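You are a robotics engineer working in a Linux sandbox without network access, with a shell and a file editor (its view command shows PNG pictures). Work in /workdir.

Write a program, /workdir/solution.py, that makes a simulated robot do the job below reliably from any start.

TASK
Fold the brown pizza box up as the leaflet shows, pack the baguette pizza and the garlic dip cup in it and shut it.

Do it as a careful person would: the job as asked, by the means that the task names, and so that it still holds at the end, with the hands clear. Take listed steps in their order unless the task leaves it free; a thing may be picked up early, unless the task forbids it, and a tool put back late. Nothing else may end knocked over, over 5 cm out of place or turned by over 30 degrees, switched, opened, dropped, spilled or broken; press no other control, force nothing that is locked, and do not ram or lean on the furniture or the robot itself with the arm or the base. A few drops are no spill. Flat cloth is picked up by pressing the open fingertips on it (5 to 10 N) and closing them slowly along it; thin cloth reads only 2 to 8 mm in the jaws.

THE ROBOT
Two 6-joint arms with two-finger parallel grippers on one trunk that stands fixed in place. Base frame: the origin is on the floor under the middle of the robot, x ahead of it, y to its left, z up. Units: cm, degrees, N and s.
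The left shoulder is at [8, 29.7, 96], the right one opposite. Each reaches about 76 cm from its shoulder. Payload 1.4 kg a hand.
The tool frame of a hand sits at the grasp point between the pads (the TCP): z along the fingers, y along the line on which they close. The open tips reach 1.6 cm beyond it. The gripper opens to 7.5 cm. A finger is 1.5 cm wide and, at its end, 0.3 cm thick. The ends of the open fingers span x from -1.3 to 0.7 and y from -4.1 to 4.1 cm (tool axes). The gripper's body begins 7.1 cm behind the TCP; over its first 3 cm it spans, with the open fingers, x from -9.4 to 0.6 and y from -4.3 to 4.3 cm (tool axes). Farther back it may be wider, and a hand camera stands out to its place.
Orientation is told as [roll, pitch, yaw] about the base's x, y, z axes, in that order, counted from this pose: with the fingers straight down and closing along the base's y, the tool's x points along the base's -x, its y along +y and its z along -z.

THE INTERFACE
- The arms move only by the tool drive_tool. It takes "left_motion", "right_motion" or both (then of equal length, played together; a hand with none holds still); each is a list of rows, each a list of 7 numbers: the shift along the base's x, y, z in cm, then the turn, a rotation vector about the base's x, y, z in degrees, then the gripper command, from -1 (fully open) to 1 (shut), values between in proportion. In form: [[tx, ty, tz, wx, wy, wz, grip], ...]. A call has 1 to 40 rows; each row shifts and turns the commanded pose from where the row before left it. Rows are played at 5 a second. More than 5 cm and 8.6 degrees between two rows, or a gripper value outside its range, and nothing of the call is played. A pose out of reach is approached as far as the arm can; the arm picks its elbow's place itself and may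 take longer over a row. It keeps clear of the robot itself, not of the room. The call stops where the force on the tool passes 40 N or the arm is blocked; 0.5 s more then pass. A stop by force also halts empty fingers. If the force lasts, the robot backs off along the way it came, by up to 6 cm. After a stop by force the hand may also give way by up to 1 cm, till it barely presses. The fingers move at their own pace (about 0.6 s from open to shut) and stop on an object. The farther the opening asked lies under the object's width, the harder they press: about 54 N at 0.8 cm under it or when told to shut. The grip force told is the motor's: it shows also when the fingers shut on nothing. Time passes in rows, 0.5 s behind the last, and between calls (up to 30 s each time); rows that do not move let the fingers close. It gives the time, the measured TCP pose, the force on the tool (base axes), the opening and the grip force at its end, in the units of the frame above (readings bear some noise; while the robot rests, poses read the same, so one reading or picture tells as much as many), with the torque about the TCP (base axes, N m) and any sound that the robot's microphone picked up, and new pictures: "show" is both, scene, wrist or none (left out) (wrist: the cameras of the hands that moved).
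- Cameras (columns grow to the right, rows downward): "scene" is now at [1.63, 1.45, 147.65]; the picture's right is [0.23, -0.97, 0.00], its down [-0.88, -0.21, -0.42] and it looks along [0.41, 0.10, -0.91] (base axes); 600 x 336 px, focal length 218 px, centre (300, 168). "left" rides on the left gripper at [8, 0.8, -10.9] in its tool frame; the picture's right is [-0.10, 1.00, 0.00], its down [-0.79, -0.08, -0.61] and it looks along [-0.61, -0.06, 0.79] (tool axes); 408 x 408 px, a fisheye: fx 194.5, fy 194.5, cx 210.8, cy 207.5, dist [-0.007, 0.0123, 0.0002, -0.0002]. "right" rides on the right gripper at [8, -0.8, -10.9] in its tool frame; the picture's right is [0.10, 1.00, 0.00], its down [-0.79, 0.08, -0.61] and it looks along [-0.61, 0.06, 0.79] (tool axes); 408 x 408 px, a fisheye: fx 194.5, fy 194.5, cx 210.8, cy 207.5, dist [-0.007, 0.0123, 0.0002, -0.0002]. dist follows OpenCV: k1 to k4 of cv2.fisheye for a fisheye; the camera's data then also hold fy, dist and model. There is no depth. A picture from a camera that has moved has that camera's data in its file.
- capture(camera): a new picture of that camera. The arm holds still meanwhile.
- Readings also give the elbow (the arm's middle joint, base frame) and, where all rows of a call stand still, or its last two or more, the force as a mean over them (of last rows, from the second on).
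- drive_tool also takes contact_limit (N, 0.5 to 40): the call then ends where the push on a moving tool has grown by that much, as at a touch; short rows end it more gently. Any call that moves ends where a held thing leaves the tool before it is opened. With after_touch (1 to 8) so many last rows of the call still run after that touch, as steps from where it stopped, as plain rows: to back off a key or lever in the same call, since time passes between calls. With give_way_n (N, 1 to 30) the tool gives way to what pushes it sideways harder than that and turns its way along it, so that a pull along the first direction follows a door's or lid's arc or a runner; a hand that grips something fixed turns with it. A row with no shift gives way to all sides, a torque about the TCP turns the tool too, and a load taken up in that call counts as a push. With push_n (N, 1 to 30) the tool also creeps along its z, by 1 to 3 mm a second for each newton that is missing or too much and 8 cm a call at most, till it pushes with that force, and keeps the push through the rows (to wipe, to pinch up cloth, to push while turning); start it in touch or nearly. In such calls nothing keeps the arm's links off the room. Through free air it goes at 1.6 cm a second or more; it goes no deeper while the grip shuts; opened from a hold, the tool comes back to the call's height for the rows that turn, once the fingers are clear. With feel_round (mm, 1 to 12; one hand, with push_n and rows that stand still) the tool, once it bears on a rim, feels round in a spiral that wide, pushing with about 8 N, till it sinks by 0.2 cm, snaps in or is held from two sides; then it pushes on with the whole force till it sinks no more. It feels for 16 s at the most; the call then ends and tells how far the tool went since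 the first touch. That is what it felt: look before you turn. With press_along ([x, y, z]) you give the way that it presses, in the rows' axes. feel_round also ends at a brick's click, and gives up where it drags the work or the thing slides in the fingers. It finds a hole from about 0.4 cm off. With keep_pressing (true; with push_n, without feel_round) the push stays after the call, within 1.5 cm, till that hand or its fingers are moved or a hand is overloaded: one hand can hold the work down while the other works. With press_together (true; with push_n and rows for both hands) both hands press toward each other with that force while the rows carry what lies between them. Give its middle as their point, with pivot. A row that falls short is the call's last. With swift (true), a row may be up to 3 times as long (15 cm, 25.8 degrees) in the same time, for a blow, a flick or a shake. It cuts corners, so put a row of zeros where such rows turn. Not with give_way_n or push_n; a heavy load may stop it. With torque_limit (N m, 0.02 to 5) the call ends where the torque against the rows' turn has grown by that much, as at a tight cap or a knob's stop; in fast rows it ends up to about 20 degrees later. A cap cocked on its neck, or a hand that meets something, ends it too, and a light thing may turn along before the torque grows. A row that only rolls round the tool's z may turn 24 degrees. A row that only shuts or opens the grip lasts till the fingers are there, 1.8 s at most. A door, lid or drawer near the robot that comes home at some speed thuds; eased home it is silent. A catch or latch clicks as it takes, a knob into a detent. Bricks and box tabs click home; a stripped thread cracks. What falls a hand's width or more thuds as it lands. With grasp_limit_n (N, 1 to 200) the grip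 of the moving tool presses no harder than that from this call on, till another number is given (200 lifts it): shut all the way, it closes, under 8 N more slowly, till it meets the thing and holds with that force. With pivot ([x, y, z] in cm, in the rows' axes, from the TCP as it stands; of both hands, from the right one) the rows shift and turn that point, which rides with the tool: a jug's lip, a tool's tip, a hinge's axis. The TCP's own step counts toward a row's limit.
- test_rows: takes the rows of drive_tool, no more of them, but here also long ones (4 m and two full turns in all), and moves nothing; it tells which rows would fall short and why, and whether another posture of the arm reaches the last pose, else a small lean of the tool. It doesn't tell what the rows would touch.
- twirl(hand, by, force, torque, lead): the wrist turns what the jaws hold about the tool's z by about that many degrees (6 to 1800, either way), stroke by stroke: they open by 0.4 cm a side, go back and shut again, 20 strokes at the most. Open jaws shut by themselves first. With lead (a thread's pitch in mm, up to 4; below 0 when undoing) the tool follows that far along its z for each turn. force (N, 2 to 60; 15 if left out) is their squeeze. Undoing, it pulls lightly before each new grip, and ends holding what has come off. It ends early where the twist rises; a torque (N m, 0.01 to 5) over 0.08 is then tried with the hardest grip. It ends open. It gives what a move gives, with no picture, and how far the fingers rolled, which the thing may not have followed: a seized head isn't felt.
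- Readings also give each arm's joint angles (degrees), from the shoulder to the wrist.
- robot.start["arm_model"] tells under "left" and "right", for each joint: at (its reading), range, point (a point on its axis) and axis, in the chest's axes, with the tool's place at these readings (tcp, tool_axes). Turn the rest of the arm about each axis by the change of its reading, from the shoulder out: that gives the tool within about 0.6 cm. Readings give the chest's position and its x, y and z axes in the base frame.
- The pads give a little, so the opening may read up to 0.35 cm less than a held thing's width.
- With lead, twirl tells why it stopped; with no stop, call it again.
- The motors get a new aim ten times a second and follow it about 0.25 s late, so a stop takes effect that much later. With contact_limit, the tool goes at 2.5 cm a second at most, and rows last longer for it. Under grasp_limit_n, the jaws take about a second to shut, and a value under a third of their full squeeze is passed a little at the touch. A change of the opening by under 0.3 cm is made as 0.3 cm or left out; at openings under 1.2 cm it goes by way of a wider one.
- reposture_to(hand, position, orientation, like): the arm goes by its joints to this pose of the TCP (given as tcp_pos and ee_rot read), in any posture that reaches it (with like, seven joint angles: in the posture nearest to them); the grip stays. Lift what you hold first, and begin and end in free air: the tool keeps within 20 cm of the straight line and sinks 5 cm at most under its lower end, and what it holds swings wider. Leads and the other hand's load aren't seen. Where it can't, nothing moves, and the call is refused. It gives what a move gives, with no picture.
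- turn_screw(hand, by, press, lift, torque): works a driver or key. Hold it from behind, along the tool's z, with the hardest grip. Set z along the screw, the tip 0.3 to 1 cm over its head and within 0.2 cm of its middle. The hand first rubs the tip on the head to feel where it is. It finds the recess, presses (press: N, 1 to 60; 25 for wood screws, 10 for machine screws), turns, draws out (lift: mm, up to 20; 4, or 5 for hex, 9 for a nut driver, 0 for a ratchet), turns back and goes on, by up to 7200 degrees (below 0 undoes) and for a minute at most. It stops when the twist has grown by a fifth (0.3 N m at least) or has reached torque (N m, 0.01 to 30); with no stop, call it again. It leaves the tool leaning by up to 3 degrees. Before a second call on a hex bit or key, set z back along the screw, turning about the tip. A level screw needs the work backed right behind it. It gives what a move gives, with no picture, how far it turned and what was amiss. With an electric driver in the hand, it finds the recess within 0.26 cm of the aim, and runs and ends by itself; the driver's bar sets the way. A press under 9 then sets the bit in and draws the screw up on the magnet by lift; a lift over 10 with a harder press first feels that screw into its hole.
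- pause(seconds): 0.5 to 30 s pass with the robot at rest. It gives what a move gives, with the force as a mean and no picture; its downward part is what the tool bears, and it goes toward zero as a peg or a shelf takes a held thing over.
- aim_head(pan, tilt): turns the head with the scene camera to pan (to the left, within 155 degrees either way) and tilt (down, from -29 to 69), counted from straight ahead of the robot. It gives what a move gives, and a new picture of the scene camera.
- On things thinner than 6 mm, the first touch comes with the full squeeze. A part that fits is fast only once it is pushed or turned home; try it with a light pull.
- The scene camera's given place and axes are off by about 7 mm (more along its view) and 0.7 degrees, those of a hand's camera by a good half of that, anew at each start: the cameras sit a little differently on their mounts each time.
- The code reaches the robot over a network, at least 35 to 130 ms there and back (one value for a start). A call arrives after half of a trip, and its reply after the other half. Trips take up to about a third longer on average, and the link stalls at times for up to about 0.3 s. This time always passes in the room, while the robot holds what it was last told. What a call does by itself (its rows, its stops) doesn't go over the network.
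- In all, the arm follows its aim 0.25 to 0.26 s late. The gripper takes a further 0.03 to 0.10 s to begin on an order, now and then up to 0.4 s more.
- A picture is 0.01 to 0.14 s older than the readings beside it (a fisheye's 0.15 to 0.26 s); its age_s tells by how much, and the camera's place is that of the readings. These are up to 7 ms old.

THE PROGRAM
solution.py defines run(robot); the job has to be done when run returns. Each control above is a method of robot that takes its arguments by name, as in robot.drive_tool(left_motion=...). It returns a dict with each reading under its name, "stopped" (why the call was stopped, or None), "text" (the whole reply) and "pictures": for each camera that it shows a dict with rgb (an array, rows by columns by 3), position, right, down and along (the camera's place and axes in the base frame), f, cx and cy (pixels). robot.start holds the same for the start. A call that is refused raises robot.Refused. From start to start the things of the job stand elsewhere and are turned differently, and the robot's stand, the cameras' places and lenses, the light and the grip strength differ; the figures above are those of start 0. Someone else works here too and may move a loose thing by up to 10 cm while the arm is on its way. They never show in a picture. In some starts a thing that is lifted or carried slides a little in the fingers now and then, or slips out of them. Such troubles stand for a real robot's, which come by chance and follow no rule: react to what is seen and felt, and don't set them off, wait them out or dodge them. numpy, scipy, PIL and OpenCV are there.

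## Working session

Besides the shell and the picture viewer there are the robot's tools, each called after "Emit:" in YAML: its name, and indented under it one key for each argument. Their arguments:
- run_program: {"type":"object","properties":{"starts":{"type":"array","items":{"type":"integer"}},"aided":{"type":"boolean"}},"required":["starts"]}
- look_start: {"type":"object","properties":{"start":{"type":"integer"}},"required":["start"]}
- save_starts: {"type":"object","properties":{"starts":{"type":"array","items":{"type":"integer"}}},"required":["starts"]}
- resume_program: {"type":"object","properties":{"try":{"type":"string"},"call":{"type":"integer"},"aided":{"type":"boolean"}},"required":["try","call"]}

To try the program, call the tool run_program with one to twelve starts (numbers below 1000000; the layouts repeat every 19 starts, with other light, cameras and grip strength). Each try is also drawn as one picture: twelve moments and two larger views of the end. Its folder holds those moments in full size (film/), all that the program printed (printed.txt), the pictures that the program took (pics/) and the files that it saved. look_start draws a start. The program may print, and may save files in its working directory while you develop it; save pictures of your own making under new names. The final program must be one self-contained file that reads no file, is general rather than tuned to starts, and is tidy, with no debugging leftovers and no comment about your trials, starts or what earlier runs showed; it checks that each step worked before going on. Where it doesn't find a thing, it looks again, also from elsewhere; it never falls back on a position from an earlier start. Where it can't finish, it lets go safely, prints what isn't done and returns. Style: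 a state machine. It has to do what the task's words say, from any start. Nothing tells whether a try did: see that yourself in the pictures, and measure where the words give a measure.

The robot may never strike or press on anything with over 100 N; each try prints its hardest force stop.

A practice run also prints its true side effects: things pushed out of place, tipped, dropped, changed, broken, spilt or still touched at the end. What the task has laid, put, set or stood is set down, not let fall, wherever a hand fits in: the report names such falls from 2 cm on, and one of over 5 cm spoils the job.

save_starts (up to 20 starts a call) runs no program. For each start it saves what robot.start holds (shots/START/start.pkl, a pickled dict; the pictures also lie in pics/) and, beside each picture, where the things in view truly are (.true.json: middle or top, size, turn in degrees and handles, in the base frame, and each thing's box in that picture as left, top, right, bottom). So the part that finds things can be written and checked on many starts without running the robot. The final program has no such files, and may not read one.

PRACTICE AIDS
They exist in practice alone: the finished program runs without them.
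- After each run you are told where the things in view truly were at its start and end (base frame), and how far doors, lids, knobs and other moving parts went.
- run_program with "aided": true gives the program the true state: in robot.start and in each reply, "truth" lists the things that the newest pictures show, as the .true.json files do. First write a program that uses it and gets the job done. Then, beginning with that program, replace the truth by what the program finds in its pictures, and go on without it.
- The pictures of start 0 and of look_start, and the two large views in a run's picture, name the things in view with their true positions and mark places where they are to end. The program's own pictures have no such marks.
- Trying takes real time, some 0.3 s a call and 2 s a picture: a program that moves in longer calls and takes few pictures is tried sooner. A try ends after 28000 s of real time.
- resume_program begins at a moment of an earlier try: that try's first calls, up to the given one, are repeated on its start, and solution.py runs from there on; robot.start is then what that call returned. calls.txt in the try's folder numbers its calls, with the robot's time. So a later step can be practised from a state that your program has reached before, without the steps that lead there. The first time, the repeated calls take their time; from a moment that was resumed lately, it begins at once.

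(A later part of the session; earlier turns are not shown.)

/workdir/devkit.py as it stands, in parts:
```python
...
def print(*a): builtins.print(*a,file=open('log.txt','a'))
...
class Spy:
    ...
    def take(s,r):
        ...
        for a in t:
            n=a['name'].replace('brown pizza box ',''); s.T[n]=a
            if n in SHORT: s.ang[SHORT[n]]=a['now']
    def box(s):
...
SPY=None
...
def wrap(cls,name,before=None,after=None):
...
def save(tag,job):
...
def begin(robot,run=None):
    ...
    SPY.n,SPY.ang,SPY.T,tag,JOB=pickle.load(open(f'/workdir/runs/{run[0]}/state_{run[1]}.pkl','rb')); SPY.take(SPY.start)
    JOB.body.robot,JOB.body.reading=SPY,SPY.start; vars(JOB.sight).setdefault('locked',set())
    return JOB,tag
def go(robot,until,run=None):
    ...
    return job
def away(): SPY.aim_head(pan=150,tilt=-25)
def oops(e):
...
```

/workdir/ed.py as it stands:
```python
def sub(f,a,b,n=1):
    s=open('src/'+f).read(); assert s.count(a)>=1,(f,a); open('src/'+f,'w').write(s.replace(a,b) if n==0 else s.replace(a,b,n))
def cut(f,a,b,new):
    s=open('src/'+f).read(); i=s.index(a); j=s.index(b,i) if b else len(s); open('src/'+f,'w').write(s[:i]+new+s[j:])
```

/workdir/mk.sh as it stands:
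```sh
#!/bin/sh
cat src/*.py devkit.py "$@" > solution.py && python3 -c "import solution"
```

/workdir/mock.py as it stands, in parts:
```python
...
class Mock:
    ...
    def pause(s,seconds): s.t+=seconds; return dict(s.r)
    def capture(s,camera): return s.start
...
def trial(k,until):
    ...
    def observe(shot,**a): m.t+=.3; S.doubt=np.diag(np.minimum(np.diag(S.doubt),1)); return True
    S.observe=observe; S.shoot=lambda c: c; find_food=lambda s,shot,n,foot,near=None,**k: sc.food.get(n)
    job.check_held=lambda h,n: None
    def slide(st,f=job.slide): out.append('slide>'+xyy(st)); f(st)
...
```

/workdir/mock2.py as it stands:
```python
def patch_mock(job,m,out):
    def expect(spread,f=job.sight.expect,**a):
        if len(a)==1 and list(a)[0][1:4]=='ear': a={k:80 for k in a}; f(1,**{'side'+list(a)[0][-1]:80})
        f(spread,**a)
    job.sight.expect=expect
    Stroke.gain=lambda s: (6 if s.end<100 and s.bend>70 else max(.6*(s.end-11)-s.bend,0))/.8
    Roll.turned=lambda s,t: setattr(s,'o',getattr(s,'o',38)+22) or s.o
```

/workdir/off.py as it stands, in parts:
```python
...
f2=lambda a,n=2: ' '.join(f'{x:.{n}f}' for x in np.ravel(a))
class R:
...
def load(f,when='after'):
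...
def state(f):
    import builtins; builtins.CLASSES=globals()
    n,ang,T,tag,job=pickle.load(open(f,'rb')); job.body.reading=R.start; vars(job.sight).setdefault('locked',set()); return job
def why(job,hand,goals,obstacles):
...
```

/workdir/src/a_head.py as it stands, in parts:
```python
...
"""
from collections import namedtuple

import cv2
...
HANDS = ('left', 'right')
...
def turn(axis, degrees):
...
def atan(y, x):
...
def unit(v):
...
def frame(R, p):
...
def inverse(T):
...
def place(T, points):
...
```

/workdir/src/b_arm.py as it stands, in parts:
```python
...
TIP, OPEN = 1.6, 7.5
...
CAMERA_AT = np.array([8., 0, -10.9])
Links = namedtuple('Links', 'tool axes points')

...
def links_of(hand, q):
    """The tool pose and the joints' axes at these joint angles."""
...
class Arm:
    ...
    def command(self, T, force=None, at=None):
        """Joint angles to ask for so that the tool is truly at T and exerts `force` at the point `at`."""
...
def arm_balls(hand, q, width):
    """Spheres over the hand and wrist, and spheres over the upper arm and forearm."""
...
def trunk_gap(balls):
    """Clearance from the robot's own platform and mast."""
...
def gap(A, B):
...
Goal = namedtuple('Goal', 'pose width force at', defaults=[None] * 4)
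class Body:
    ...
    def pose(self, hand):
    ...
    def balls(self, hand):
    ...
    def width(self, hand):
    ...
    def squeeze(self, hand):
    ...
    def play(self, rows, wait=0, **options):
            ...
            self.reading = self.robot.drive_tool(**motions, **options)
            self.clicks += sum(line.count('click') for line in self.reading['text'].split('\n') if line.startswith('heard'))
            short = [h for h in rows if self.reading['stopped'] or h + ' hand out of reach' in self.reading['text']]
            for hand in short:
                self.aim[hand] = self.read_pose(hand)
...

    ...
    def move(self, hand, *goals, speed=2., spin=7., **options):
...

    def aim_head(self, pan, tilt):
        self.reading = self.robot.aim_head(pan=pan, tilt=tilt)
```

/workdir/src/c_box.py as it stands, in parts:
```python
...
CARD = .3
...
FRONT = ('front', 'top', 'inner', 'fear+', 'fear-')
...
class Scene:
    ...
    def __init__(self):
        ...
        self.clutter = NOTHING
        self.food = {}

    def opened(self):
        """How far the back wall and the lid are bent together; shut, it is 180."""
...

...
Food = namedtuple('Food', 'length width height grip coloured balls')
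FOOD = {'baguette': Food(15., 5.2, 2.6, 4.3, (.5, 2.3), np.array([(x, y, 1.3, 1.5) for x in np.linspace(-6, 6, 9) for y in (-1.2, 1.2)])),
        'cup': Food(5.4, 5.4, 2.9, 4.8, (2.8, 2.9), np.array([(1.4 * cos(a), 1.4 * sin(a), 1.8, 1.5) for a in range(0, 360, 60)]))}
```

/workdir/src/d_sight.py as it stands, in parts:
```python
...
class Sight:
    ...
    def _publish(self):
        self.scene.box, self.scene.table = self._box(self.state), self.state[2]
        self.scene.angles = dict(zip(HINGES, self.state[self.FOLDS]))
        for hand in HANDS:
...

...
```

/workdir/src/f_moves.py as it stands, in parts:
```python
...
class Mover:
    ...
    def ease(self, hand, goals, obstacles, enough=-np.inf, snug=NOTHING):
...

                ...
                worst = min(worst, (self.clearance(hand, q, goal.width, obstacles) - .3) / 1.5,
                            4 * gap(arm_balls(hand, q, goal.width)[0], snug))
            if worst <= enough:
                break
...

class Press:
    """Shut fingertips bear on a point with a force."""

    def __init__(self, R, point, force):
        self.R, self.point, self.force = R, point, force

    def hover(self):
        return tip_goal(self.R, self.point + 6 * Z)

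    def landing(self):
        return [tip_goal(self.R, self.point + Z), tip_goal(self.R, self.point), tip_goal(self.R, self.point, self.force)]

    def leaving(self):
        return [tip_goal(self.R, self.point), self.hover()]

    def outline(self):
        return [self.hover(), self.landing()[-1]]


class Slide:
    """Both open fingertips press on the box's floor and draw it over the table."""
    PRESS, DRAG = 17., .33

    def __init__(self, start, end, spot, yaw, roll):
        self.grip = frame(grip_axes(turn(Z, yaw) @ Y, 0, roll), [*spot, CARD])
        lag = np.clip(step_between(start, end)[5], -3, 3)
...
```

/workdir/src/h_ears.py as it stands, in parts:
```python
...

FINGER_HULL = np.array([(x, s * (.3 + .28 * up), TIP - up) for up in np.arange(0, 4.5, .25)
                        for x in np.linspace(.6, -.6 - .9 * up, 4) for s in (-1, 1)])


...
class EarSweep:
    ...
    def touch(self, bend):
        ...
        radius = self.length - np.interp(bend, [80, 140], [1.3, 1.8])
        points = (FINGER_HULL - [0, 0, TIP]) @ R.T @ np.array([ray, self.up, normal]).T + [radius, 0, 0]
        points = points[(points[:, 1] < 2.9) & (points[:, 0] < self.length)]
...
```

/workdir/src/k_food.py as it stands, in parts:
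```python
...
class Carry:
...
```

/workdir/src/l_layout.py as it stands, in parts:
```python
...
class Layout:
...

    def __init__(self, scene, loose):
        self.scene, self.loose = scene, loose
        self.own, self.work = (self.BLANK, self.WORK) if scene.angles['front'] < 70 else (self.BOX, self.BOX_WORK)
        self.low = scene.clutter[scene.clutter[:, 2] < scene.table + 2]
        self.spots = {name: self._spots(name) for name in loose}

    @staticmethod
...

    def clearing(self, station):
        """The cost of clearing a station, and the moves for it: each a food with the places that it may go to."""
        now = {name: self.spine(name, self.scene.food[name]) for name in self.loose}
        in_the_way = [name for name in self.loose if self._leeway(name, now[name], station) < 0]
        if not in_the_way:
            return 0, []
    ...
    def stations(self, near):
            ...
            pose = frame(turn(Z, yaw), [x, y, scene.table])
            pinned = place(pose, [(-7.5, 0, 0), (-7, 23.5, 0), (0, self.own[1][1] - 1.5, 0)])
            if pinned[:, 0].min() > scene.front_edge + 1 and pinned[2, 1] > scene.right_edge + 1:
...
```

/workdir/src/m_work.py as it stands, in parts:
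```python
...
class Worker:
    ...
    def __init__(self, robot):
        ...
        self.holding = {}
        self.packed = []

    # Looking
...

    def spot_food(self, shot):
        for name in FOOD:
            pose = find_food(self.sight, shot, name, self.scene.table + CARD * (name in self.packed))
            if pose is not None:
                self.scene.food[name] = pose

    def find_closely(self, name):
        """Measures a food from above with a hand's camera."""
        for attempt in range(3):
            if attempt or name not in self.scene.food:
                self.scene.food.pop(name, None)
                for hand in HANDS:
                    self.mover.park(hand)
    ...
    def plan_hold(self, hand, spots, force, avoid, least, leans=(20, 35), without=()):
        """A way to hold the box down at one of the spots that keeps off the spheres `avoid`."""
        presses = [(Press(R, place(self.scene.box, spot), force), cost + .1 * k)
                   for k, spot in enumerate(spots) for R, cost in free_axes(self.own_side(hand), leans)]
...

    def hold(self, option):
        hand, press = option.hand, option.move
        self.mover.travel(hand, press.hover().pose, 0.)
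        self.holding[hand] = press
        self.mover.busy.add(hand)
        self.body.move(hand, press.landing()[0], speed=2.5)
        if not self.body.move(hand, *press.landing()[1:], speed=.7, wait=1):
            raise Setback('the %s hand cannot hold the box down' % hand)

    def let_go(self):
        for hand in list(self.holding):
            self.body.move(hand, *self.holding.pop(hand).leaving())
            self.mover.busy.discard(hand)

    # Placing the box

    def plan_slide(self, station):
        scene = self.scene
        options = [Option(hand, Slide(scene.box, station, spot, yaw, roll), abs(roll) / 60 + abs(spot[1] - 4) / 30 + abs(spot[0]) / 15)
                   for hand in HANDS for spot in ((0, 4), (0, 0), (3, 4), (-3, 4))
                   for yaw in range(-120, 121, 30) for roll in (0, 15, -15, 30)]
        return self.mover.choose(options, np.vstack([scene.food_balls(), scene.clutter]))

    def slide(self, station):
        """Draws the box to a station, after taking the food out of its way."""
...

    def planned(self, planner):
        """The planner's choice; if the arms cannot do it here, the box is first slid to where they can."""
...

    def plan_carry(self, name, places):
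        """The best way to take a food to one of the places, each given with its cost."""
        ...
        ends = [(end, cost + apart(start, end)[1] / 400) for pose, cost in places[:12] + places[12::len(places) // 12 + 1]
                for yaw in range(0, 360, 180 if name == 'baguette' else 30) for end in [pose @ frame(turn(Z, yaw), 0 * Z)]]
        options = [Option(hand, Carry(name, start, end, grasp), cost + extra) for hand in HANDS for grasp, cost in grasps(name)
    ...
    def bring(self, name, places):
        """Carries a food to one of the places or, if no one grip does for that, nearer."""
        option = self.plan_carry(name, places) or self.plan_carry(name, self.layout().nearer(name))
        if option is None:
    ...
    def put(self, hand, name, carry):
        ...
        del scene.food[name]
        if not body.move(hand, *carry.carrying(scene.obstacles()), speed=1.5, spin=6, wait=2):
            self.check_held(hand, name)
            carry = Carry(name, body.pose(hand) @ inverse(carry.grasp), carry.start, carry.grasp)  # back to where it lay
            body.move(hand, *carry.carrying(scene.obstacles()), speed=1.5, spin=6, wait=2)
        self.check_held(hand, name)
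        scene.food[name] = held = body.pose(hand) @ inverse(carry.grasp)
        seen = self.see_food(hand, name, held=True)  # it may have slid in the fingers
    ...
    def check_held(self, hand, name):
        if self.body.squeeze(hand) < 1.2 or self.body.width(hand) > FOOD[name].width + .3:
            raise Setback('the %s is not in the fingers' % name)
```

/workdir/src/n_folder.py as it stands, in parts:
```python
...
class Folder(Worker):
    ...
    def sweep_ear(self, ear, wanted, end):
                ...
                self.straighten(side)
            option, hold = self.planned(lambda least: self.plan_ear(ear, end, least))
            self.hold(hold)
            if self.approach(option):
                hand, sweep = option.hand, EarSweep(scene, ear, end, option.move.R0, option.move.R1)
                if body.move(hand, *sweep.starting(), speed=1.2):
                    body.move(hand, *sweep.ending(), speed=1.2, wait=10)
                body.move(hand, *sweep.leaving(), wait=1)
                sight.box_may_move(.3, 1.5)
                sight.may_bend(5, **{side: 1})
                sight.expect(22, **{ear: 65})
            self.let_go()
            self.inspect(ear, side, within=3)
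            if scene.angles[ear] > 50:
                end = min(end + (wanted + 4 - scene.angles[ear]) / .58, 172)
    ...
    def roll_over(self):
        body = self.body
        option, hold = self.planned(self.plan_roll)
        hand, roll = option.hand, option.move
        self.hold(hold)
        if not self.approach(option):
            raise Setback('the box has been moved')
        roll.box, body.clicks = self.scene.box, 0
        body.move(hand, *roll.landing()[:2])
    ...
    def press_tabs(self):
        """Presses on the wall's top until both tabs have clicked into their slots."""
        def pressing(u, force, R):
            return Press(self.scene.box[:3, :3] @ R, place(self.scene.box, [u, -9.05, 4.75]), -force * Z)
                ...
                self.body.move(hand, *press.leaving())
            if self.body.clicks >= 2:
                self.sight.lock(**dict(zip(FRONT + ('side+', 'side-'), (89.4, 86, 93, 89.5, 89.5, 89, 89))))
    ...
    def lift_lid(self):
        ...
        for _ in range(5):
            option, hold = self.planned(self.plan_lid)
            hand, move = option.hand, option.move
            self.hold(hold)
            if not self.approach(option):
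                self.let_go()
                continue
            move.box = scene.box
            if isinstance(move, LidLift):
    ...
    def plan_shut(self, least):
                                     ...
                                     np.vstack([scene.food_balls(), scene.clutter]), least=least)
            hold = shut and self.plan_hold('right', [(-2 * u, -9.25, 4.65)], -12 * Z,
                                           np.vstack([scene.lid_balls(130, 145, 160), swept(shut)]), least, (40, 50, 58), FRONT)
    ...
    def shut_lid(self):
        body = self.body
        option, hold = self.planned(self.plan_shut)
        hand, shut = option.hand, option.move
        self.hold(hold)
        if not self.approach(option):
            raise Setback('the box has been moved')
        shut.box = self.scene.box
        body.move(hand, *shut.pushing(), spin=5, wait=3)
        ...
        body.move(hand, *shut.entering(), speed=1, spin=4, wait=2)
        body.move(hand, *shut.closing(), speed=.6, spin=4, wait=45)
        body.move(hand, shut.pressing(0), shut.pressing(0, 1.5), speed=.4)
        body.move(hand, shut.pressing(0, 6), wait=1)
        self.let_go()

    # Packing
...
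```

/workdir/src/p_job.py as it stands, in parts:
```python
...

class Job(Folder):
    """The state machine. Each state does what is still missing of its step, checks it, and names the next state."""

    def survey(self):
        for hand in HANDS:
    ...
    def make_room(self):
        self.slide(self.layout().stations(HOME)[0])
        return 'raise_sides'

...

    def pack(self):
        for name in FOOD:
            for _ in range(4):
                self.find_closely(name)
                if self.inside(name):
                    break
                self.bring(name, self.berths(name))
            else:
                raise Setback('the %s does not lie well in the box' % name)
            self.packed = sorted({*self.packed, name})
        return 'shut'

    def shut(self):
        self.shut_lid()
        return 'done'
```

```bash
cd /workdir && cat > t.py <<'EOF'
exec(open('off.py').read())
import re
cases=[]
for log in sorted(glob.glob('runs/06*/log.txt')):
    for l in open(log):
        m=re.match(r'\s+#(\d+) food baguette (\{.*\})? ?.*true (.*)',l)
        if m:
            f=log.replace('log.txt','shot_%04d.pkl'%int(m[1]))
            if glob.glob(f): cases.append((f,np.array(m[3].split(),float)))
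print(len(cases))
L=[(load(f),t,f) for f,t in cases]
for col in ((.5,2.3),(1.2,2.6),(1.8,2.6),(2.3,2.6)):
    FOOD['baguette']=FOOD['baguette']._replace(coloured=col); out=[]
    for (S,sh,d),t,f in L:
        near=frame(turn(Z,t[3]),[t[0],t[1],t[2]-1.3]); b=d['T']['brown pizza box']; off=S.scene.box[:3,3]-[*b['centre'][:2],74]
        p=find_food(S,sh,'baguette',near[2,3]+off[2],near)
        if p is None: out.append('none'); continue
        e=p[:2,3]-near[:2,3]-off[:2]; c=S.camera(sh)[:3,3]-near[:3,3]; w=-unit(c[:2])
        out.append(f'{e@w:.1f}/{e@[w[1],-w[0]]:.1f}({np.hypot(*c[:2])/c[2]:.1f})')
    print(col,' '.join(out))
job=state('runs/064_start0/state_527.pkl')
o,h=job.plan_shut(0.)
g=h.move.landing()[-1]; q=job.body.arms['right'].command(g.pose,g.force,g.at); q0=job.body.arms['right'].command(g.pose)
print(f2(q,0),f2(q0,0),trunk_gap(arm_balls('right',q,0)[0]),trunk_gap(arm_balls('right',q0,0)[0]),f2(g.pose[:3,:3].T,1),f2(links_of('right',q).points[3:5],0))
EOF
python3 t.py; grep -h "robot's body" runs/0[56]*/log.txt runs/0[56]*/printed.txt | cut -c1-200; tail -4 runs/064_start0/calls.txt | cut -c1-300
```

```text
5
(0.5, 2.3) -0.2/-0.1(0.4) 0.7/-0.0(0.6) 1.4/0.1(0.8) 0.7/0.1(0.5) 0.1/0.2(0.0)
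(1.2, 2.6) -0.3/-0.2(0.4) 0.3/-0.1(0.6) 1.0/0.0(0.8) 0.4/0.1(0.5) -0.0/0.2(0.0)
(1.8, 2.6) -0.4/-0.2(0.4) 0.1/-0.0(0.6) 0.7/0.0(0.8) 0.2/0.1(0.5) -0.0/0.2(0.0)
(2.3, 2.6) -0.6/-0.2(0.4) -0.0/-0.1(0.6) 0.3/-0.0(0.8) 0.2/0.1(0.5) -0.0/0.2(0.0)
29 27 163 -33 40 -97 29 24 161 -45 45 -99 -0.6734858679875508 2.633769706764217 0.9 -0.3 -0.3 -0.5 -0.4 -0.8 0.1 0.8 -0.5 20 -22 94 22 -21 88
  #181 ! left hand out of reach, approached as far as the arm can: row 12 (row 12: the arm would meet the robot's body;
  #530 ! right hand out of reach, approached as far as the arm can: row 13 (row 13: the arm would meet the robot's body
527 1381.4 s capture
528 1388.3 s drive_tool
529 1389.5 s drive_tool
530 1392.7 s drive_tool
```

```bash
cd /workdir && cp -r src old/src3 && cat > t.py <<'EOF'
exec(open('ed.py').read())
sub('c_box.py','(.5, 2.3)','(1.9, 2.6)')
# finger hull belongs with the arm
hull='''FINGER_HULL = np.array([(x, s * (.3 + .28 * up), TIP - up) for up in np.arange(0, 4.5, .25)
                        for x in np.linspace(.6, -.6 - .9 * up, 4) for s in (-1, 1)])
'''
sub('h_ears.py',hull+'\n\n','\n')
sub('b_arm.py',"Links = namedtuple",'''SHUT_FINGERS = np.array([(x, s * (.3 + .28 * up), -up) for up in np.arange(0, 4.5, .25)
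                         for x in np.linspace(.6, -.6 - .9 * up, 4) for s in (-1, 1)])  # their hull, from the tip
Links = namedtuple''')
sub('h_ears.py','(FINGER_HULL - [0, 0, TIP])','SHUT_FINGERS')
cut('f_moves.py','class Press:','class Slide:','''class Press:
    """The lowest edge of the shut fingertips bears with a force on a spot of the box."""

    def __init__(self, box, R, spot, force):
        self.box, self.R, self.spot, self.force = box, R, spot, force
        end = SHUT_FINGERS[:8] @ R.T
        self.edge = end[end[:, 2] < end[:, 2].min() + .15].mean(0)

    def goal(self, lift=0., force=None):
        return tip_goal(self.R, place(self.box, self.spot) - self.edge + lift * Z, force)

    def hover(self):
        return self.goal(6)

    def landing(self):
        return [self.goal(1), self.goal(), self.goal(force=self.force)]

    def leaving(self):
        return [self.goal(), self.hover()]

    def outline(self):
        return [self.hover(), self.landing()[-1]]


''')
sub('f_moves.py','''                            4 * gap(arm_balls(hand, q, goal.width)[0], snug))
''','''                            4 * gap(arm_balls(hand, q, goal.width)[0], snug),
                            (trunk_gap(arm_balls(hand, loaded, goal.width)[0]) - .3) / 1.5)
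''')
sub('m_work.py','Press(R, place(self.scene.box, spot), force)','Press(self.scene.box, R, spot, force)')
cut('m_work.py','    def hold(self, option):','    def let_go','''    def hold(self, option):
        """Puts a hand on the box; tells whether the box was still in its place for that."""
        hand, press = option.hand, option.move
        if not self.approach(option):
            return False
        press.box, self.holding[hand] = self.scene.box, press
        self.mover.busy.add(hand)
        self.body.move(hand, press.hover(), press.landing()[0], speed=2.5)
        if not self.body.move(hand, *press.landing()[1:], speed=.7, wait=1):
            raise Setback('the %s hand cannot hold the box down' % hand)
        if self.body.pose(hand)[2, 3] < press.goal().pose[2, 3] - 1.5:
            raise Setback('the %s hand has slipped off the box' % hand)
        return True

    def set_up(self, planner):
        """Plans a move with a hold, puts the one hand on the box and the other over its place; gives the move's option."""
        for _ in range(4):
            option, hold = self.planned(planner)
            if self.hold(hold) and self.approach(option):
                return option
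            self.let_go()
        raise Setback('the box does not stay in its place')

''')
sub('n_folder.py','''            option, hold = self.planned(lambda least: self.plan_ear(ear, end, least))
            self.hold(hold)
            if self.approach(option):
                hand, sweep = option.hand, EarSweep(scene, ear, end, option.move.R0, option.move.R1)
                if body.move(hand, *sweep.starting(), speed=1.2):
                    body.move(hand, *sweep.ending(), speed=1.2, wait=10)
                body.move(hand, *sweep.leaving(), wait=1)
                sight.box_may_move(.3, 1.5)
                sight.may_bend(5, **{side: 1})
                sight.expect(22, **{ear: 65})
''','''            hand, planned, _ = self.set_up(lambda least: self.plan_ear(ear, end, least))
            sweep = EarSweep(scene, ear, end, planned.R0, planned.R1)
            if body.move(hand, *sweep.starting(), speed=1.2):
                body.move(hand, *sweep.ending(), speed=1.2, wait=10)
            body.move(hand, *sweep.leaving(), wait=1)
            sight.box_may_move(.3, 1.5)
            sight.may_bend(5, **{side: 1})
            sight.expect(22, **{ear: 65})
''')
sub('n_folder.py','''        option, hold = self.planned(self.plan_roll)
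        hand, roll = option.hand, option.move
        self.hold(hold)
        if not self.approach(option):
            raise Setback('the box has been moved')
''','''        hand, roll, _ = self.set_up(self.plan_roll)
''')
sub('n_folder.py','''            option, hold = self.planned(self.plan_lid)
            hand, move = option.hand, option.move
            self.hold(hold)
            if not self.approach(option):
                self.let_go()
                continue
''','''            hand, move, _ = self.set_up(self.plan_lid)
''')
sub('n_folder.py','''        option, hold = self.planned(self.plan_shut)
        hand, shut = option.hand, option.move
        self.hold(hold)
        if not self.approach(option):
            raise Setback('the box has been moved')
''','''        hand, shut, _ = self.set_up(self.plan_shut)
''')
cut('n_folder.py','        def pressing(u, force, R):','            if self.body.clicks >= 2','''        def plan(least):
            presses = [Press(self.scene.box, self.scene.box[:3, :3] @ grip_axes(closing, lean, roll), (u, -9.05, 4.75), -force * Z)
                       for closing in (X, -X, Y, -Y) for lean in (0, 12, -12) for roll in (0, 12, -12)]
            return self.mover.choose([Option(hand, press, (1 + press.R[2, 2]) * 8 + abs(press.R[:, 1] @ self.scene.box[:3, 1]) / 3)
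                                      for press in presses for hand in HANDS], self.scene.obstacles(FRONT), least=least)

        for u, force in ((0, 20), (4.5, 23), (-4.5, 23), (0, 27)):
            if self.hold(self.planned(plan)):
                self.body.pause(.8)
                self.let_go()
''')
sub('n_folder.py','(-2 * u, -9.25, 4.65)','(-2.1 * u, -9., 4.65)')
sub('n_folder.py','''        body.move(hand, *shut.closing(), speed=.6, spin=4, wait=45)
''','''        self.let_go()
        body.move(hand, *shut.closing(), speed=.6, spin=4, wait=45)
''')
sub('n_folder.py','''        body.move(hand, shut.pressing(0, 6), wait=1)
        self.let_go()
''','''        body.move(hand, shut.pressing(0, 6), wait=1)
''')
sub('b_arm.py','''            self.clicks += sum(line.count('click') for line in self.reading['text'].split('\\n') if line.startswith('heard'))
''','''            self._listen()
''')
sub('b_arm.py','''    def aim_head(''','''    def pause(self, seconds):
        self.reading = self.robot.pause(seconds=seconds)
        self._listen()

    def _listen(self):
        self.clicks += sum(line.count('click') for line in self.reading['text'].split('\\n') if line.startswith('heard'))

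    def aim_head(''')
sub('m_work.py','''        if not body.move(hand, *carry.carrying(scene.obstacles()), speed=1.5, spin=6, wait=2):
            self.check_held(hand, name)
            carry = Carry(name, body.pose(hand) @ inverse(carry.grasp), carry.start, carry.grasp)  # back to where it lay
            body.move(hand, *carry.carrying(scene.obstacles()), speed=1.5, spin=6, wait=2)
        self.check_held(hand, name)
''','''        for end in (carry.end, carry.end, carry.end, carry.start, carry.start):  # at worst, back to where it lay
            carry = Carry(name, body.pose(hand) @ inverse(carry.grasp), end, carry.grasp)
            arrived = body.move(hand, *carry.carrying(scene.obstacles()), speed=1.5, spin=6, wait=2)
            self.check_held(hand, name)
            if arrived:
                break
''')
EOF
python3 t.py && cat > r.py <<'EOF'
VERBOSE=False
def run(robot):
    wrap(Job,'shut',lambda s: wrap(Body,'move',None,lambda b,r,h,*a,**k: print('  ',h,r,state('back lid flap wing+ wing-'),f2(place(inverse(JOB.scene.box),b.pose(h)[:3,3]),1),b.width(h),b.squeeze(h),f2(b.force(h),0))))
    job=go(robot,'done',('064_start0',527))
    robot.pause(seconds=10); SPY.capture(camera='scene'); print(state('back lid flap wing+ wing-'))
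EOF
./mk.sh r.py; cat > t.py <<'EOF'
exec(open('off.py').read())
job=state('runs/064_start0/state_527.pkl')
o,h=job.plan_shut(0.)
print(o.move.u,o.move.rolls,f2(h.move.R.T,1),f2(h.move.edge))
EOF
python3 t.py
```

```text
3.5 (-15, -24) -0.5 0.5 0.7 0.8 0.2 0.5 0.1 0.8 -0.5 0.07 -0.36 -0.56
```

Emit:
resume_program:
  try: "064_start0"
  call: 527
  aided: true

```text
start 0: the program ran to its end; ended at 1446 s after 17 calls; force stops 0; side effects: none; picture: runs/065_start0/film.png
truly, at the start (base frame, cm): brown pizza box middle [40.0, 25.4, 74.1], turned -15.0 degrees; baguette pizza middle [43.1, -3.2, 75.3], turned -5.0 degrees; brown pizza box inside top [40.0, 25.6, 74.3], turned -15.0 degrees; garlic dip cup middle [61.0, 14.1, 75.4], turned 53.0 degrees; brown pizza box left side middle [29.2, 28.3, 74.1], turned to 0.0 degrees (shut 90.0, open 0.0); brown pizza box left front ear middle [26.1, 16.8, 74.1], turned to -0.0 degrees (shut 90.0, open 0.0); brown pizza box left back ear middle [32.2, 39.6, 74.1], turned to 0.0 degrees (shut 90.0, open 0.0); brown pizza box front wall middle [37.0, 14.1, 74.1], turned to -0.0 degrees (shut 90.0, open 0.0); brown pizza box wall top middle [36.3, 11.7, 74.1], turned to 0.0 degrees (shut 90.0, open 0.0); brown pizza box back wall middle [43.0, 36.7, 74.1], turned to -0.0 degrees (shut 90.0, open 0.0); brown pizza box inner wall middle [35.7, 9.3, 74.1], turned to 0.0 degrees (shut 90.0, open 0.0); brown pizza box right side middle [50.8, 22.5, 74.1], turned to 0.0 degrees (shut 90.0, open 0.0); brown pizza box right front ear middle [47.7, 11.0, 74.1], turned to -0.0 degrees (shut 90.0, open 0.0); brown pizza box left lid wing middle [36.1, 50.5, 74.1], turned to 0.0 degrees (shut 90.0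, open 0.0); brown pizza box right back ear middle [53.8, 33.8, 74.1], turned to 0.0 degrees (shut 90.0, open 0.0); brown pizza box lid middle [45.9, 47.6, 74.1], turned to 0.0 degrees (shut 90.0, open 0.0)
truly, at the end (base frame, cm): brown pizza box inside top [36.9, 4.2, 74.3], turned -3.0 degrees; brown pizza box wall top middle [36.4, -5.2, 78.5], turned to 86.2 degrees (shut 90.0, open 0.0); brown pizza box inner wall middle [36.4, -4.8, 76.4], turned to 92.8 degrees (shut 90.0, open 0.0); brown pizza box lid flap middle [36.4, -4.4, 76.1], turned to 86.5 degrees (shut 90.0, open 0.0); brown pizza box front wall middle [36.3, -5.5, 76.3], turned to 89.3 degrees (shut 90.0, open 0.0); brown pizza box lid middle [36.9, 4.6, 78.1], turned to 93.4 degrees (shut 90.0, open 0.0); brown pizza box right side middle [45.9, 3.5, 76.3], turned to 89.5 degrees (shut 90.0, open 0.0); brown pizza box left side middle [27.8, 4.6, 76.3], turned to 89.5 degrees (shut 90.0, open 0.0); brown pizza box left lid wing middle [28.4, 4.9, 76.4], turned to 91.1 degrees (shut 90.0, open 0.0); brown pizza box back wall middle [37.4, 13.6, 76.3], turned to 88.7 degrees (shut 90.0, open 0.0)
truly, parts that move: brown pizza box left side turns from 90 (shut) to 0 (open) degrees: 0 at the start, 0 to 89.5 on the way, 89.5 at the end; brown pizza box left front ear turns from 90 (shut) to 0 (open) degrees: -0 at the start, -0 to 89.6 on the way, 89.5 at the end; brown pizza box left back ear turns from 90 (shut) to 0 (open) degrees: 0 at the start, 0 to 95.6 on the way, 91.6 at the end; brown pizza box front wall turns from 90 (shut) to 0 (open) degrees: -0 at the start, -0 to 89.4 on the way, 89.3 at the end; brown pizza box wall top turns from 90 (shut) to 0 (open) degrees: 0 at the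 start, 0 to 86.2 on the way, 86.2 at the end; brown pizza box back wall turns from 90 (shut) to 0 (open) degrees: -0 at the start, -0 to 90.7 on the way, 88.7 at the end; brown pizza box inner wall turns from 90 (shut) to 0 (open) degrees: 0 at the start, 0 to 92.9 on the way, 92.8 at the end; brown pizza box right side turns from 90 (shut) to 0 (open) degrees: 0 at the start, 0 to 89.5 on the way, 89.5 at the end
```

```bash
cd /workdir && W=200 ./L 80
```

```text
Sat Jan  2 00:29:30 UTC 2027
== runs/065_start0
   right True #528 back=38 lid=-0 flap=63 wing+=91 wing-=92 -7.4 -9.9 12.1 0.0 15.5 0 -1 -0
   right True #530 back=38 lid=-0 flap=63 wing+=91 wing-=92 -7.5 -10.1 7.1 0.0 15.2 -1 0 2
   right True #531 back=38 lid=-0 flap=63 wing+=91 wing-=92 -7.4 -10.0 5.8 0.0 15.3 -1 -2 14
   left True #532 back=38 lid=-0 flap=63 wing+=91 wing-=92 3.1 32.5 13.4 0.0 0.0 0 1 1
   left True #534 back=91 lid=71 flap=63 wing+=91 wing-=92 2.7 -1.8 10.3 0.0 0.0 0 0 2
   left True #535 back=91 lid=72 flap=63 wing+=91 wing-=92 2.6 -5.9 10.3 7.29 0.8 -1 3 0
  #536 box moved -0.4 0.6 3.0
   left True #536 back=86 lid=82 flap=96 wing+=90 wing-=92 2.8 -5.4 8.6 5.02 1.2 -0 -3 0
   left True #537 back=87 lid=90 flap=101 wing+=90 wing-=92 2.8 -5.8 6.3 4.75 0.8 0 -0 2
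  #538 box moved -0.2 0.5 0.0
   right True #538 back=87 lid=89 flap=99 wing+=90 wing-=92 -7.5 -10.0 11.9 0.0 15.7 -0 0 -1
  #539 box moved 0.0 -0.8 -1.0
   left True #540 back=89 lid=93 flap=87 wing+=90 wing-=91 2.4 -5.2 6.2 6.51 0.0 -1 1 12
   left True #541 back=89 lid=93 flap=86 wing+=90 wing-=91 2.9 -5.9 7.5 6.51 0.1 -0 0 -0
   left True #542 back=89 lid=93 flap=86 wing+=90 wing-=91 2.9 -6.0 11.9 6.51 0.1 2 -1 -1
=== done at #542 t=1435 #542 
#543 back=89 lid=93 flap=86 wing+=90 wing-=91
```

View /workdir/runs/065_start0/film.png

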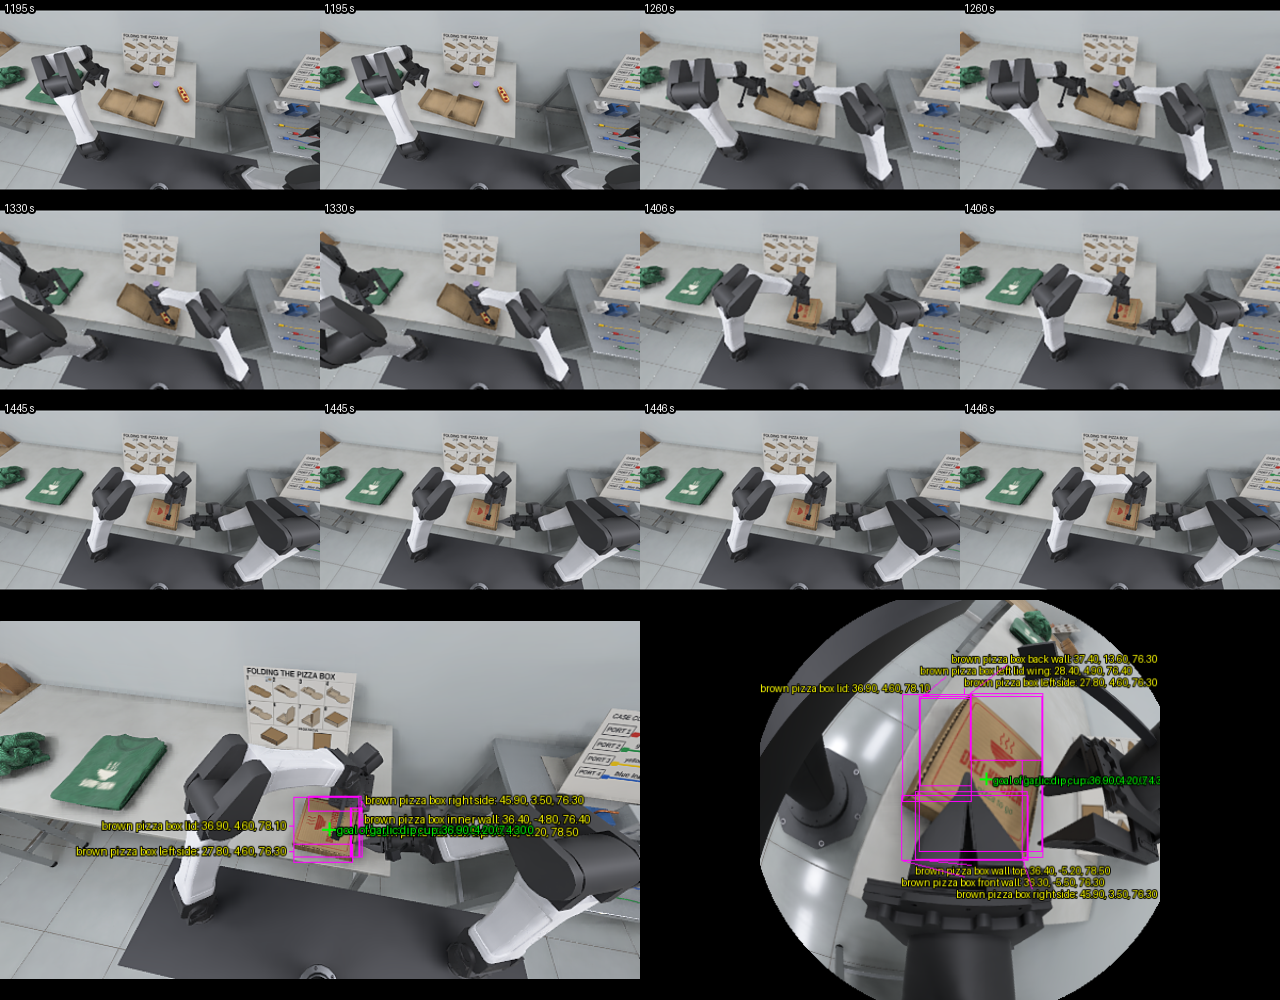

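```bash
cd /workdir && cat > t.py <<'EOF'
exec(open('ed.py').read())
sub('a_head.py','from collections import namedtuple\n','from collections import Counter, namedtuple\nfrom functools import cached_property\n')
sub('c_box.py','        self.food = {}\n','        self.food, self.packed = {}, set()\n')
sub('c_box.py','''    def opened(self):''','''    def loose(self):
        return [name for name in sorted(self.food) if name not in self.packed]

    def opened(self):''')
sub('d_sight.py','''        self.scene.box, self.scene.table = self._box(self.state), self.state[2]
''','''        for name in self.scene.packed & set(self.scene.food):
            self.scene.food[name] = self._box(self.state) @ inverse(self.scene.box) @ self.scene.food[name]
        self.scene.box, self.scene.table = self._box(self.state), self.state[2]
''')
sub('l_layout.py','''    def __init__(self, scene, loose):
        self.scene, self.loose = scene, loose
''','''    def __init__(self, scene):
        self.scene, self.loose = scene, scene.loose()
''')
sub('l_layout.py','''        self.spots = {name: self._spots(name) for name in loose}
''','''
    @cached_property
    def spots(self):
        return {name: self._spots(name) for name in self.loose}
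''')
sub('l_layout.py','''    def clearing(self, station):''','''    def in_the_way(self, station, slack=0.):
        return [name for name in self.loose if self._leeway(name, self.spine(name, self.scene.food[name]), station) < -slack]

    def borne(self, station):
        """How far the spots at which the fingers pin the card lie within the table's edges."""
        pinned = place(station, [(-7.5, 0, 0), (-7, 23.5, 0), (0, self.own[1][1] - 1.5, 0)])
        return min(pinned[:, 0].min() - self.scene.front_edge, pinned[2, 1] - self.scene.right_edge)

    def clearing(self, station):''')
sub('l_layout.py','''        in_the_way = [name for name in self.loose if self._leeway(name, now[name], station) < 0]
''','''        in_the_way = self.in_the_way(station)
''')
cut('l_layout.py','            pinned = place(pose, [(-7.5','                cramped','''            if self.borne(pose) > 1:
''')
sub('m_work.py',"        self.packed = []\n","")
cut('m_work.py','    def spot_food(self, shot):','    def find_closely','''    def spot_food(self, shot):
        """Notes the food that a picture of the whole bench shows in a new place."""
        scene, eye = self.scene, self.sight.camera(shot)[:3, 3]
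        for name in FOOD:
            known = scene.food.get(name)
            pose = find_food(self.sight, shot, name, scene.table + CARD * (name in scene.packed))
            if pose is None or known is not None and behind(shot.hiding, eye, place(pose, FOOD[name].balls[:, :3]), 1.5).any():
                continue
            if known is None or cdist(Layout.spine(name, known), Layout.spine(name, pose)).min(1).max() > 2:
                scene.food[name] = pose

''')
cut('m_work.py','    def planned(self, planner):','    def plan_carry','''    def stations(self):
        """Places for the box, the nearest to its present one first."""
        here = self.scene.box
        return Layout(self.scene).stations(np.r_[here[:2, 3], atan(here[1, 0], here[0, 0])])

    def tend_bench(self):
        """Makes room again if somebody has moved the box or the food."""
        self.spot_food(self.sight.shoot('scene'))
        layout = Layout(self.scene)
        if layout.in_the_way(self.scene.box, 1.5) or layout.borne(self.scene.box) < -.5:
            for station in self.stations()[:1]:
                self.slide(station)

    def planned(self, planner):
        """The planner's choice; if the arms cannot do it here, the box is first slid to where they can."""
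        self.tend_bench()
        for _ in range(3):
            plan = planner(0.)
            if plan:
                return plan
            here, station = self.scene.box, None
            for self.scene.box in self.stations()[:180:3]:
                if planner(.35):
                    station = self.scene.box
                    break
            self.scene.box = here
            if station is None:
                break
            self.slide(station)
        raise Setback('the arms cannot reach for the next move')

    # Carrying food

    def clear(self, station):
        """Sets aside the food that is in the way of the work at this station."""
        for _ in range(4):
            for name in Layout(self.scene).in_the_way(station):
                self.find_closely(name)
            moves = Layout(self.scene).clearing(station)[1]
            if not moves:
                return
            self.bring(*moves[0])

''')
sub('m_work.py','self.layout().nearer(name)','Layout(self.scene).nearer(name)')
sub('m_work.py','''            raise Setback('the %s is not in the fingers' % name)
''','''            self.body.move(hand, Goal(width=OPEN), wait=4)
            raise Setback('the %s is not in the fingers' % name)

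    # Leaving off

    def withdraw(self):
        """Lifts both hands off the work and takes them out of the way."""
        self.let_go()
        for hand in HANDS:
            pose = self.body.pose(hand)
            if pose[2, 3] < self.scene.table + 10:
                self.body.move(hand, Goal(lifted(pose, self.scene.table + 10 - pose[2, 3])), wait=2)
        for hand in HANDS * 2:  # one may be in the other's way at first
            with suppress(Setback):
                self.mover.park(hand)
''')
sub('a_head.py','from functools','from contextlib import suppress\nfrom functools')
sub('n_folder.py','''        body.move(hand, shut.pressing(0, 6), wait=1)
''','''        body.move(hand, shut.pressing(0, 6), wait=1)
        self.sight.box_may_move(.7, 3)
        self.sight.expect(2, back=89, lid=90, flap=86)
        self.sight.may_bend(20, lid=1, back=.2)
''')
cut('p_job.py','class Job(Folder):','    def survey','''STEPS = ('survey', 'make_room', 'raise_sides', 'fold_ears', 'roll_front', 'lock_front', 'crease_lid', 'raise_back', 'pack', 'shut')
MOST_SETBACKS = 5  # in one step


class Job(Folder):
    """The state machine. Each state does what is still missing of its step, checks it, and names the next state."""

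    def work(self, state=STEPS[0]):
        setbacks = Counter()
        while state != 'done':
            if state in STEPS:
                self.step = state
            try:
                state = getattr(self, state)()
            except (Setback, self.body.robot.Refused) as trouble:
                print('%s: %s' % (self.step, trouble))
                setbacks[self.step] += 1
                if setbacks[self.step] > MOST_SETBACKS:
                    break
                state = 'recover'
        self.withdraw()
        print('The box is folded, packed and shut.' if state == 'done' else 'Not done: ' + ', '.join(STEPS[STEPS.index(self.step):]))

    def recover(self):
        """Clears the view, finds the box and the food again, and goes back to the step that was broken off."""
        self.withdraw()
        self.sight.box_may_move(1, 3)
        for pan, tilt in HEAD_VIEWS:
            self.body.aim_head(pan, tilt)
            shot = self.sight.shoot('scene')
            if self.sight.observe(shot) or self.sight.find(shot):
                self.spot_food(shot)
                break
        return self.step

''')
sub('p_job.py','\n\nSTEPS','STEPS')
sub('p_job.py','''        self.slide(self.layout().stations(HOME)[0])
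''','''        for name in set(FOOD) - set(self.scene.food):
            self.find_closely(name)
        stations = Layout(self.scene).stations(HOME)
        if not stations:
            raise Setback('there is no room to work in')
        self.slide(stations[0])
''')
sub('p_job.py',"            self.packed = sorted({*self.packed, name})\n","            self.scene.packed.add(name)\n")
sub('p_job.py','''        self.shut_lid()
        return 'done'
''','''        for _ in range(4):
            self.inspect('lid', 'back', within=2.5)
            if self.scene.opened() > 175:
                return 'done'
            self.shut_lid()
        raise Setback('the lid does not stay shut')


def run(robot):
    Job(robot).work()
''')
EOF
python3 t.py; sed -n 1,14p src/p_job.py; grep -n "packed\|layout()" src/*.py mock*.py | cut -c1-140
```

```text
# ---------------------------------------------------------------- the job

HOME = np.array([40., 15, 2])  # x, y and yaw of the box where both arms reach all its folds
HEAD_VIEWS = ((10, 58), (-10, 55), (28, 52))
STEPS = ('survey', 'make_room', 'raise_sides', 'fold_ears', 'roll_front', 'lock_front', 'crease_lid', 'raise_back', 'pack', 'shut')
MOST_SETBACKS = 5  # in one step


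class Job(Folder):
    """The state machine. Each state does what is still missing of its step, checks it, and names the next state."""

    def work(self, state=STEPS[0]):
src/c_box.py:104:        self.food, self.packed = {}, set()
src/c_box.py:107:        return [name for name in sorted(self.food) if name not in self.packed]
src/d_sight.py:127:        for name in self.scene.packed & set(self.scene.food):
src/m_work.py:67:            pose = find_food(self.sight, shot, name, scene.table + CARD * (name in scene.packed))
src/p_job.py:28:        print('The box is folded, packed and shut.' if state == 'done' else 'Not done: ' + ', '.join(STEPS[STEPS.index(self.
src/p_job.py:116:            self.scene.packed.add(name)
```

```bash
cd /workdir && cat > t.py <<'EOF'
exec(open('ed.py').read())
sub('m_work.py','''        for name in FOOD:
            known = scene.food.get(name)
''','''        for name in set(FOOD) - (scene.packed & set(scene.food)):
            known = scene.food.get(name)
''')
cut('p_job.py','    def pack(self):','    def shut(self)','''    def pack(self):
        for _ in range(7):
            for name in FOOD:
                self.find_closely(name)
                if not self.inside(name):
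                    self.scene.packed.discard(name)
                    self.bring(name, self.berths(name))
                    break
                self.scene.packed.add(name)
            else:
                return 'shut'
        raise Setback('the food does not lie well in the box')

''')
s=open('devkit.py').read()
i=s.index('def go('); j=s.index('def away')
s=s[:i]+'''class Until(Exception): pass
def go(robot,until,run=None):
    job,st=begin(robot,run)
    def after(s,r):
        save(r,s)
        if r==until!='done': raise Until
    for n in STEPS+('recover',): wrap(Job,n,None,after)
    try: job.work(st); print('END',f't={SPY.t:.0f}',state(' '.join(SPY.ang)))
    except Until: pass
    except Exception as e: oops(e); return None
    return job
'''+s[j:]
s=s.replace("vars(JOB.sight).setdefault('locked',set())","vars(JOB.scene).setdefault('packed',set(getattr(JOB,'packed',())))")
open('devkit.py','w').write(s)
s=open('off.py').read().replace("vars(job.sight).setdefault('locked',set())","vars(job.scene).setdefault('packed',set(getattr(job,'packed',())))"); open('off.py','w').write(s)
s=open('mock.py').read().replace("S.shoot=lambda c: c;","S.shoot=lambda c: c; job.spot_food=lambda s: None;").replace("job.check_held=","job.recover=None; job.check_held=")
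open('mock.py','w').write(s)
EOF
python3 t.py; cat > r.py <<'EOF'
VERBOSE=False
def run(robot):
    go(robot,'done')
EOF
./mk.sh r.py; time python3 mock.py done 0
```

```text
0: edge 24.0 -17.5 | slide>40 15 2 | bag 43 -3 -5 (273)>55 -9 30 | SETBACK in fold_ears: the left hand has slipped off the box [88 calls 296s cpu 9s]
real	0m9.905s
user	0m9.715s
sys	0m0.101s
```

```bash
cd /workdir && cat >> mock2.py <<'EOF'
    def hold(option,f=job.hold):
        try: return f(option)
        except Setback as e:
            if 'slipped' in str(e): return True
            raise
    job.hold=hold
EOF
time ./M done
```

```text
0: edge 24.0 -17.5 | slide>40 15 2 | bag 43 -3 -5 (273)>55 -9 30 | bag 55 -9 30 (16)>39 14 140 | cup 61 14 0 (1)>44 20 5 [327 calls 1142s cpu 25s]
2: edge 20.0 -18.5 | slide>40 15 2 | bag 30 -2 -38 (2)>28 -10 -60 | bag 28 -10 -60 (16)>41 16 -46 | cup 57 -11 0 (1)>35 11 -31 [325 calls 1157s cpu 22s]
4: edge 24.5 -12.5 | slide>40 15 2 | bag 41 -1 18 (17)>56 -9 0 | bag 56 -9 0 (16)>40 13 21 | cup 59 -0 0 (3)>42 -7 0 | cup 42 -7 0 (3)>36 20 -1 [334 calls 1165s cpu 23s]
6: edge 25.0 -17.0 | slide>40 17 2 | bag 37 -10 50 (2)>54 -6 60 | bag 54 -6 60 (16)>37 17 111 | cup 60 -10 0 (3)>42 -14 0 | cup 42 -14 0 (3)>44 22 29 [337 calls 1197s cpu 24s]
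8: edge 24.0 -31.0 | slide>40 15 2 | SETBACK in raise_back: the arms cannot reach for the next move [261 calls 930s cpu 21s]
10: edge 20.0 -50.0 | slide>40 15 2 | bag 28 -18 -13 (16) | SETBACK in pack: no way to carry the baguette [282 calls 984s cpu 17s]
12: edge 35.0 -16.5 | slide>44 15 2 | bag 47 -7 -160 (61)>44 -11 -150 | bag 44 -11 -150 (61)>46 -11 150 | bag 46 -11 150 (61)>44 -11 150 | bag 44 -11 150 (61)>46 -11 150 | bag 46 -11 150 (60)>49 -13 180 | bag 49 -13 180 (60)>44 -12 180 | bag 44 -12 180 (60)>46
14: edge 29.5 -26.5 | slide>40 15 2 | slide>41 7 -2 | bag 43 -19 151 (16)>40 7 132 | cup 60 -14 0 (1)>45 11 27 [321 calls 1137s cpu 26s]
16: edge 20.0 -17.0 | slide>39 19 -2 | bag 49 -10 20 (16)>42 -4 60 | bag 42 -4 60 (16)>36 20 63 | cup 52 -1 0 (3) | SETBACK in pack: no way to carry the cup [308 calls 1095s cpu 21s]
18: edge 34.5 -22.5 | slide>43 17 -2 | slide>44 11 -6 | bag 61 -16 -153 (16) | SETBACK in pack: no way to carry the baguette [290 calls 1032s cpu 23s]
1: edge 31.5 -20.5 | slide>41 19 2 | bag 40 -15 47 (16)>40 20 50 | cup 67 -15 0 (1) | SETBACK in pack: no way to carry the cup [293 calls 1031s cpu 21s]
3: edge 20.0 -22.5 | slide>40 17 2 | bag 29 -16 -175 (16)>39 18 -130 | cup 61 -15 0 (1)>45 14 35 [319 calls 1144s cpu 21s]
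5: edge 30.5 -18.0 | slide>40 15 2 | bag 44 -8 144 (24)>56 -13 180 | bag 56 -13 180 (16)>39 14 140 | cup 64 -5 0 (1) | SETBACK in pack: no way to carry the cup [299 calls 1018s cpu 22s]
7: edge 19.0 -16.5 | slide>40 17 2 | bag 39 -3 3 (107)>28 -8 -60 | bag 28 -8 -60 (16)>41 18 -46 | cup 39 -15 0 (1)>35 13 -1 [325 calls 1153s cpu 23s]
9: edge 24.0 -22.0 | slide>40 15 2 | bag 38 -13 -17 (52)>38 -17 0 | slide>40 11 6 | bag 38 -17 0 (16)>40 9 -15 | cup 60 -11 0 (3)>39 16 37 [329 calls 1133s cpu 24s]
11: edge 24.0 -22.5 | slide>40 15 2 | bag 41 -14 107 (370)>43 -18 180 | bag 43 -18 180 (16)>39 14 140 | cup 65 -0 0 (1) | SETBACK in pack: no way to carry the cup [299 calls 1024s cpu 24s]
13: edge 31.0 -22.5 | slide>40 15 2 | bag 40 -16 109 (71)>42 -18 180 | bag 42 -18 180 (16)>39 14 136 | cup 62 -10 0 (1)>42 -11 0 | cup 42 -11 0 (1)>44 20 1 [334 calls 1186s cpu 25s]
15: edge 23.0 -17.0 | slide>39 15 2 | bag 29 -8 -141 (21)>55 -14 180 | cup 46 -5 0 (18)>28 -10 0 | slide>38 15 6 | bag 55 -14 180 (16)>37 14 144 | cup 28 -10 0 (1)>42 20 9 [340 calls 1188s cpu 27s]
17: edge 23.0 -23.0 | slide>40 15 2 | bag 34 -10 177 (76)>34 -18 180 | slide>40 17 2 | bag 34 -18 180 (16)>41 18 140 | cup 60 -11 0 (1)>36 13 125 [333 calls 1196s cpu 28s]
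real	4m4.508s
user	7m13.609s
sys	0m1.940s
```

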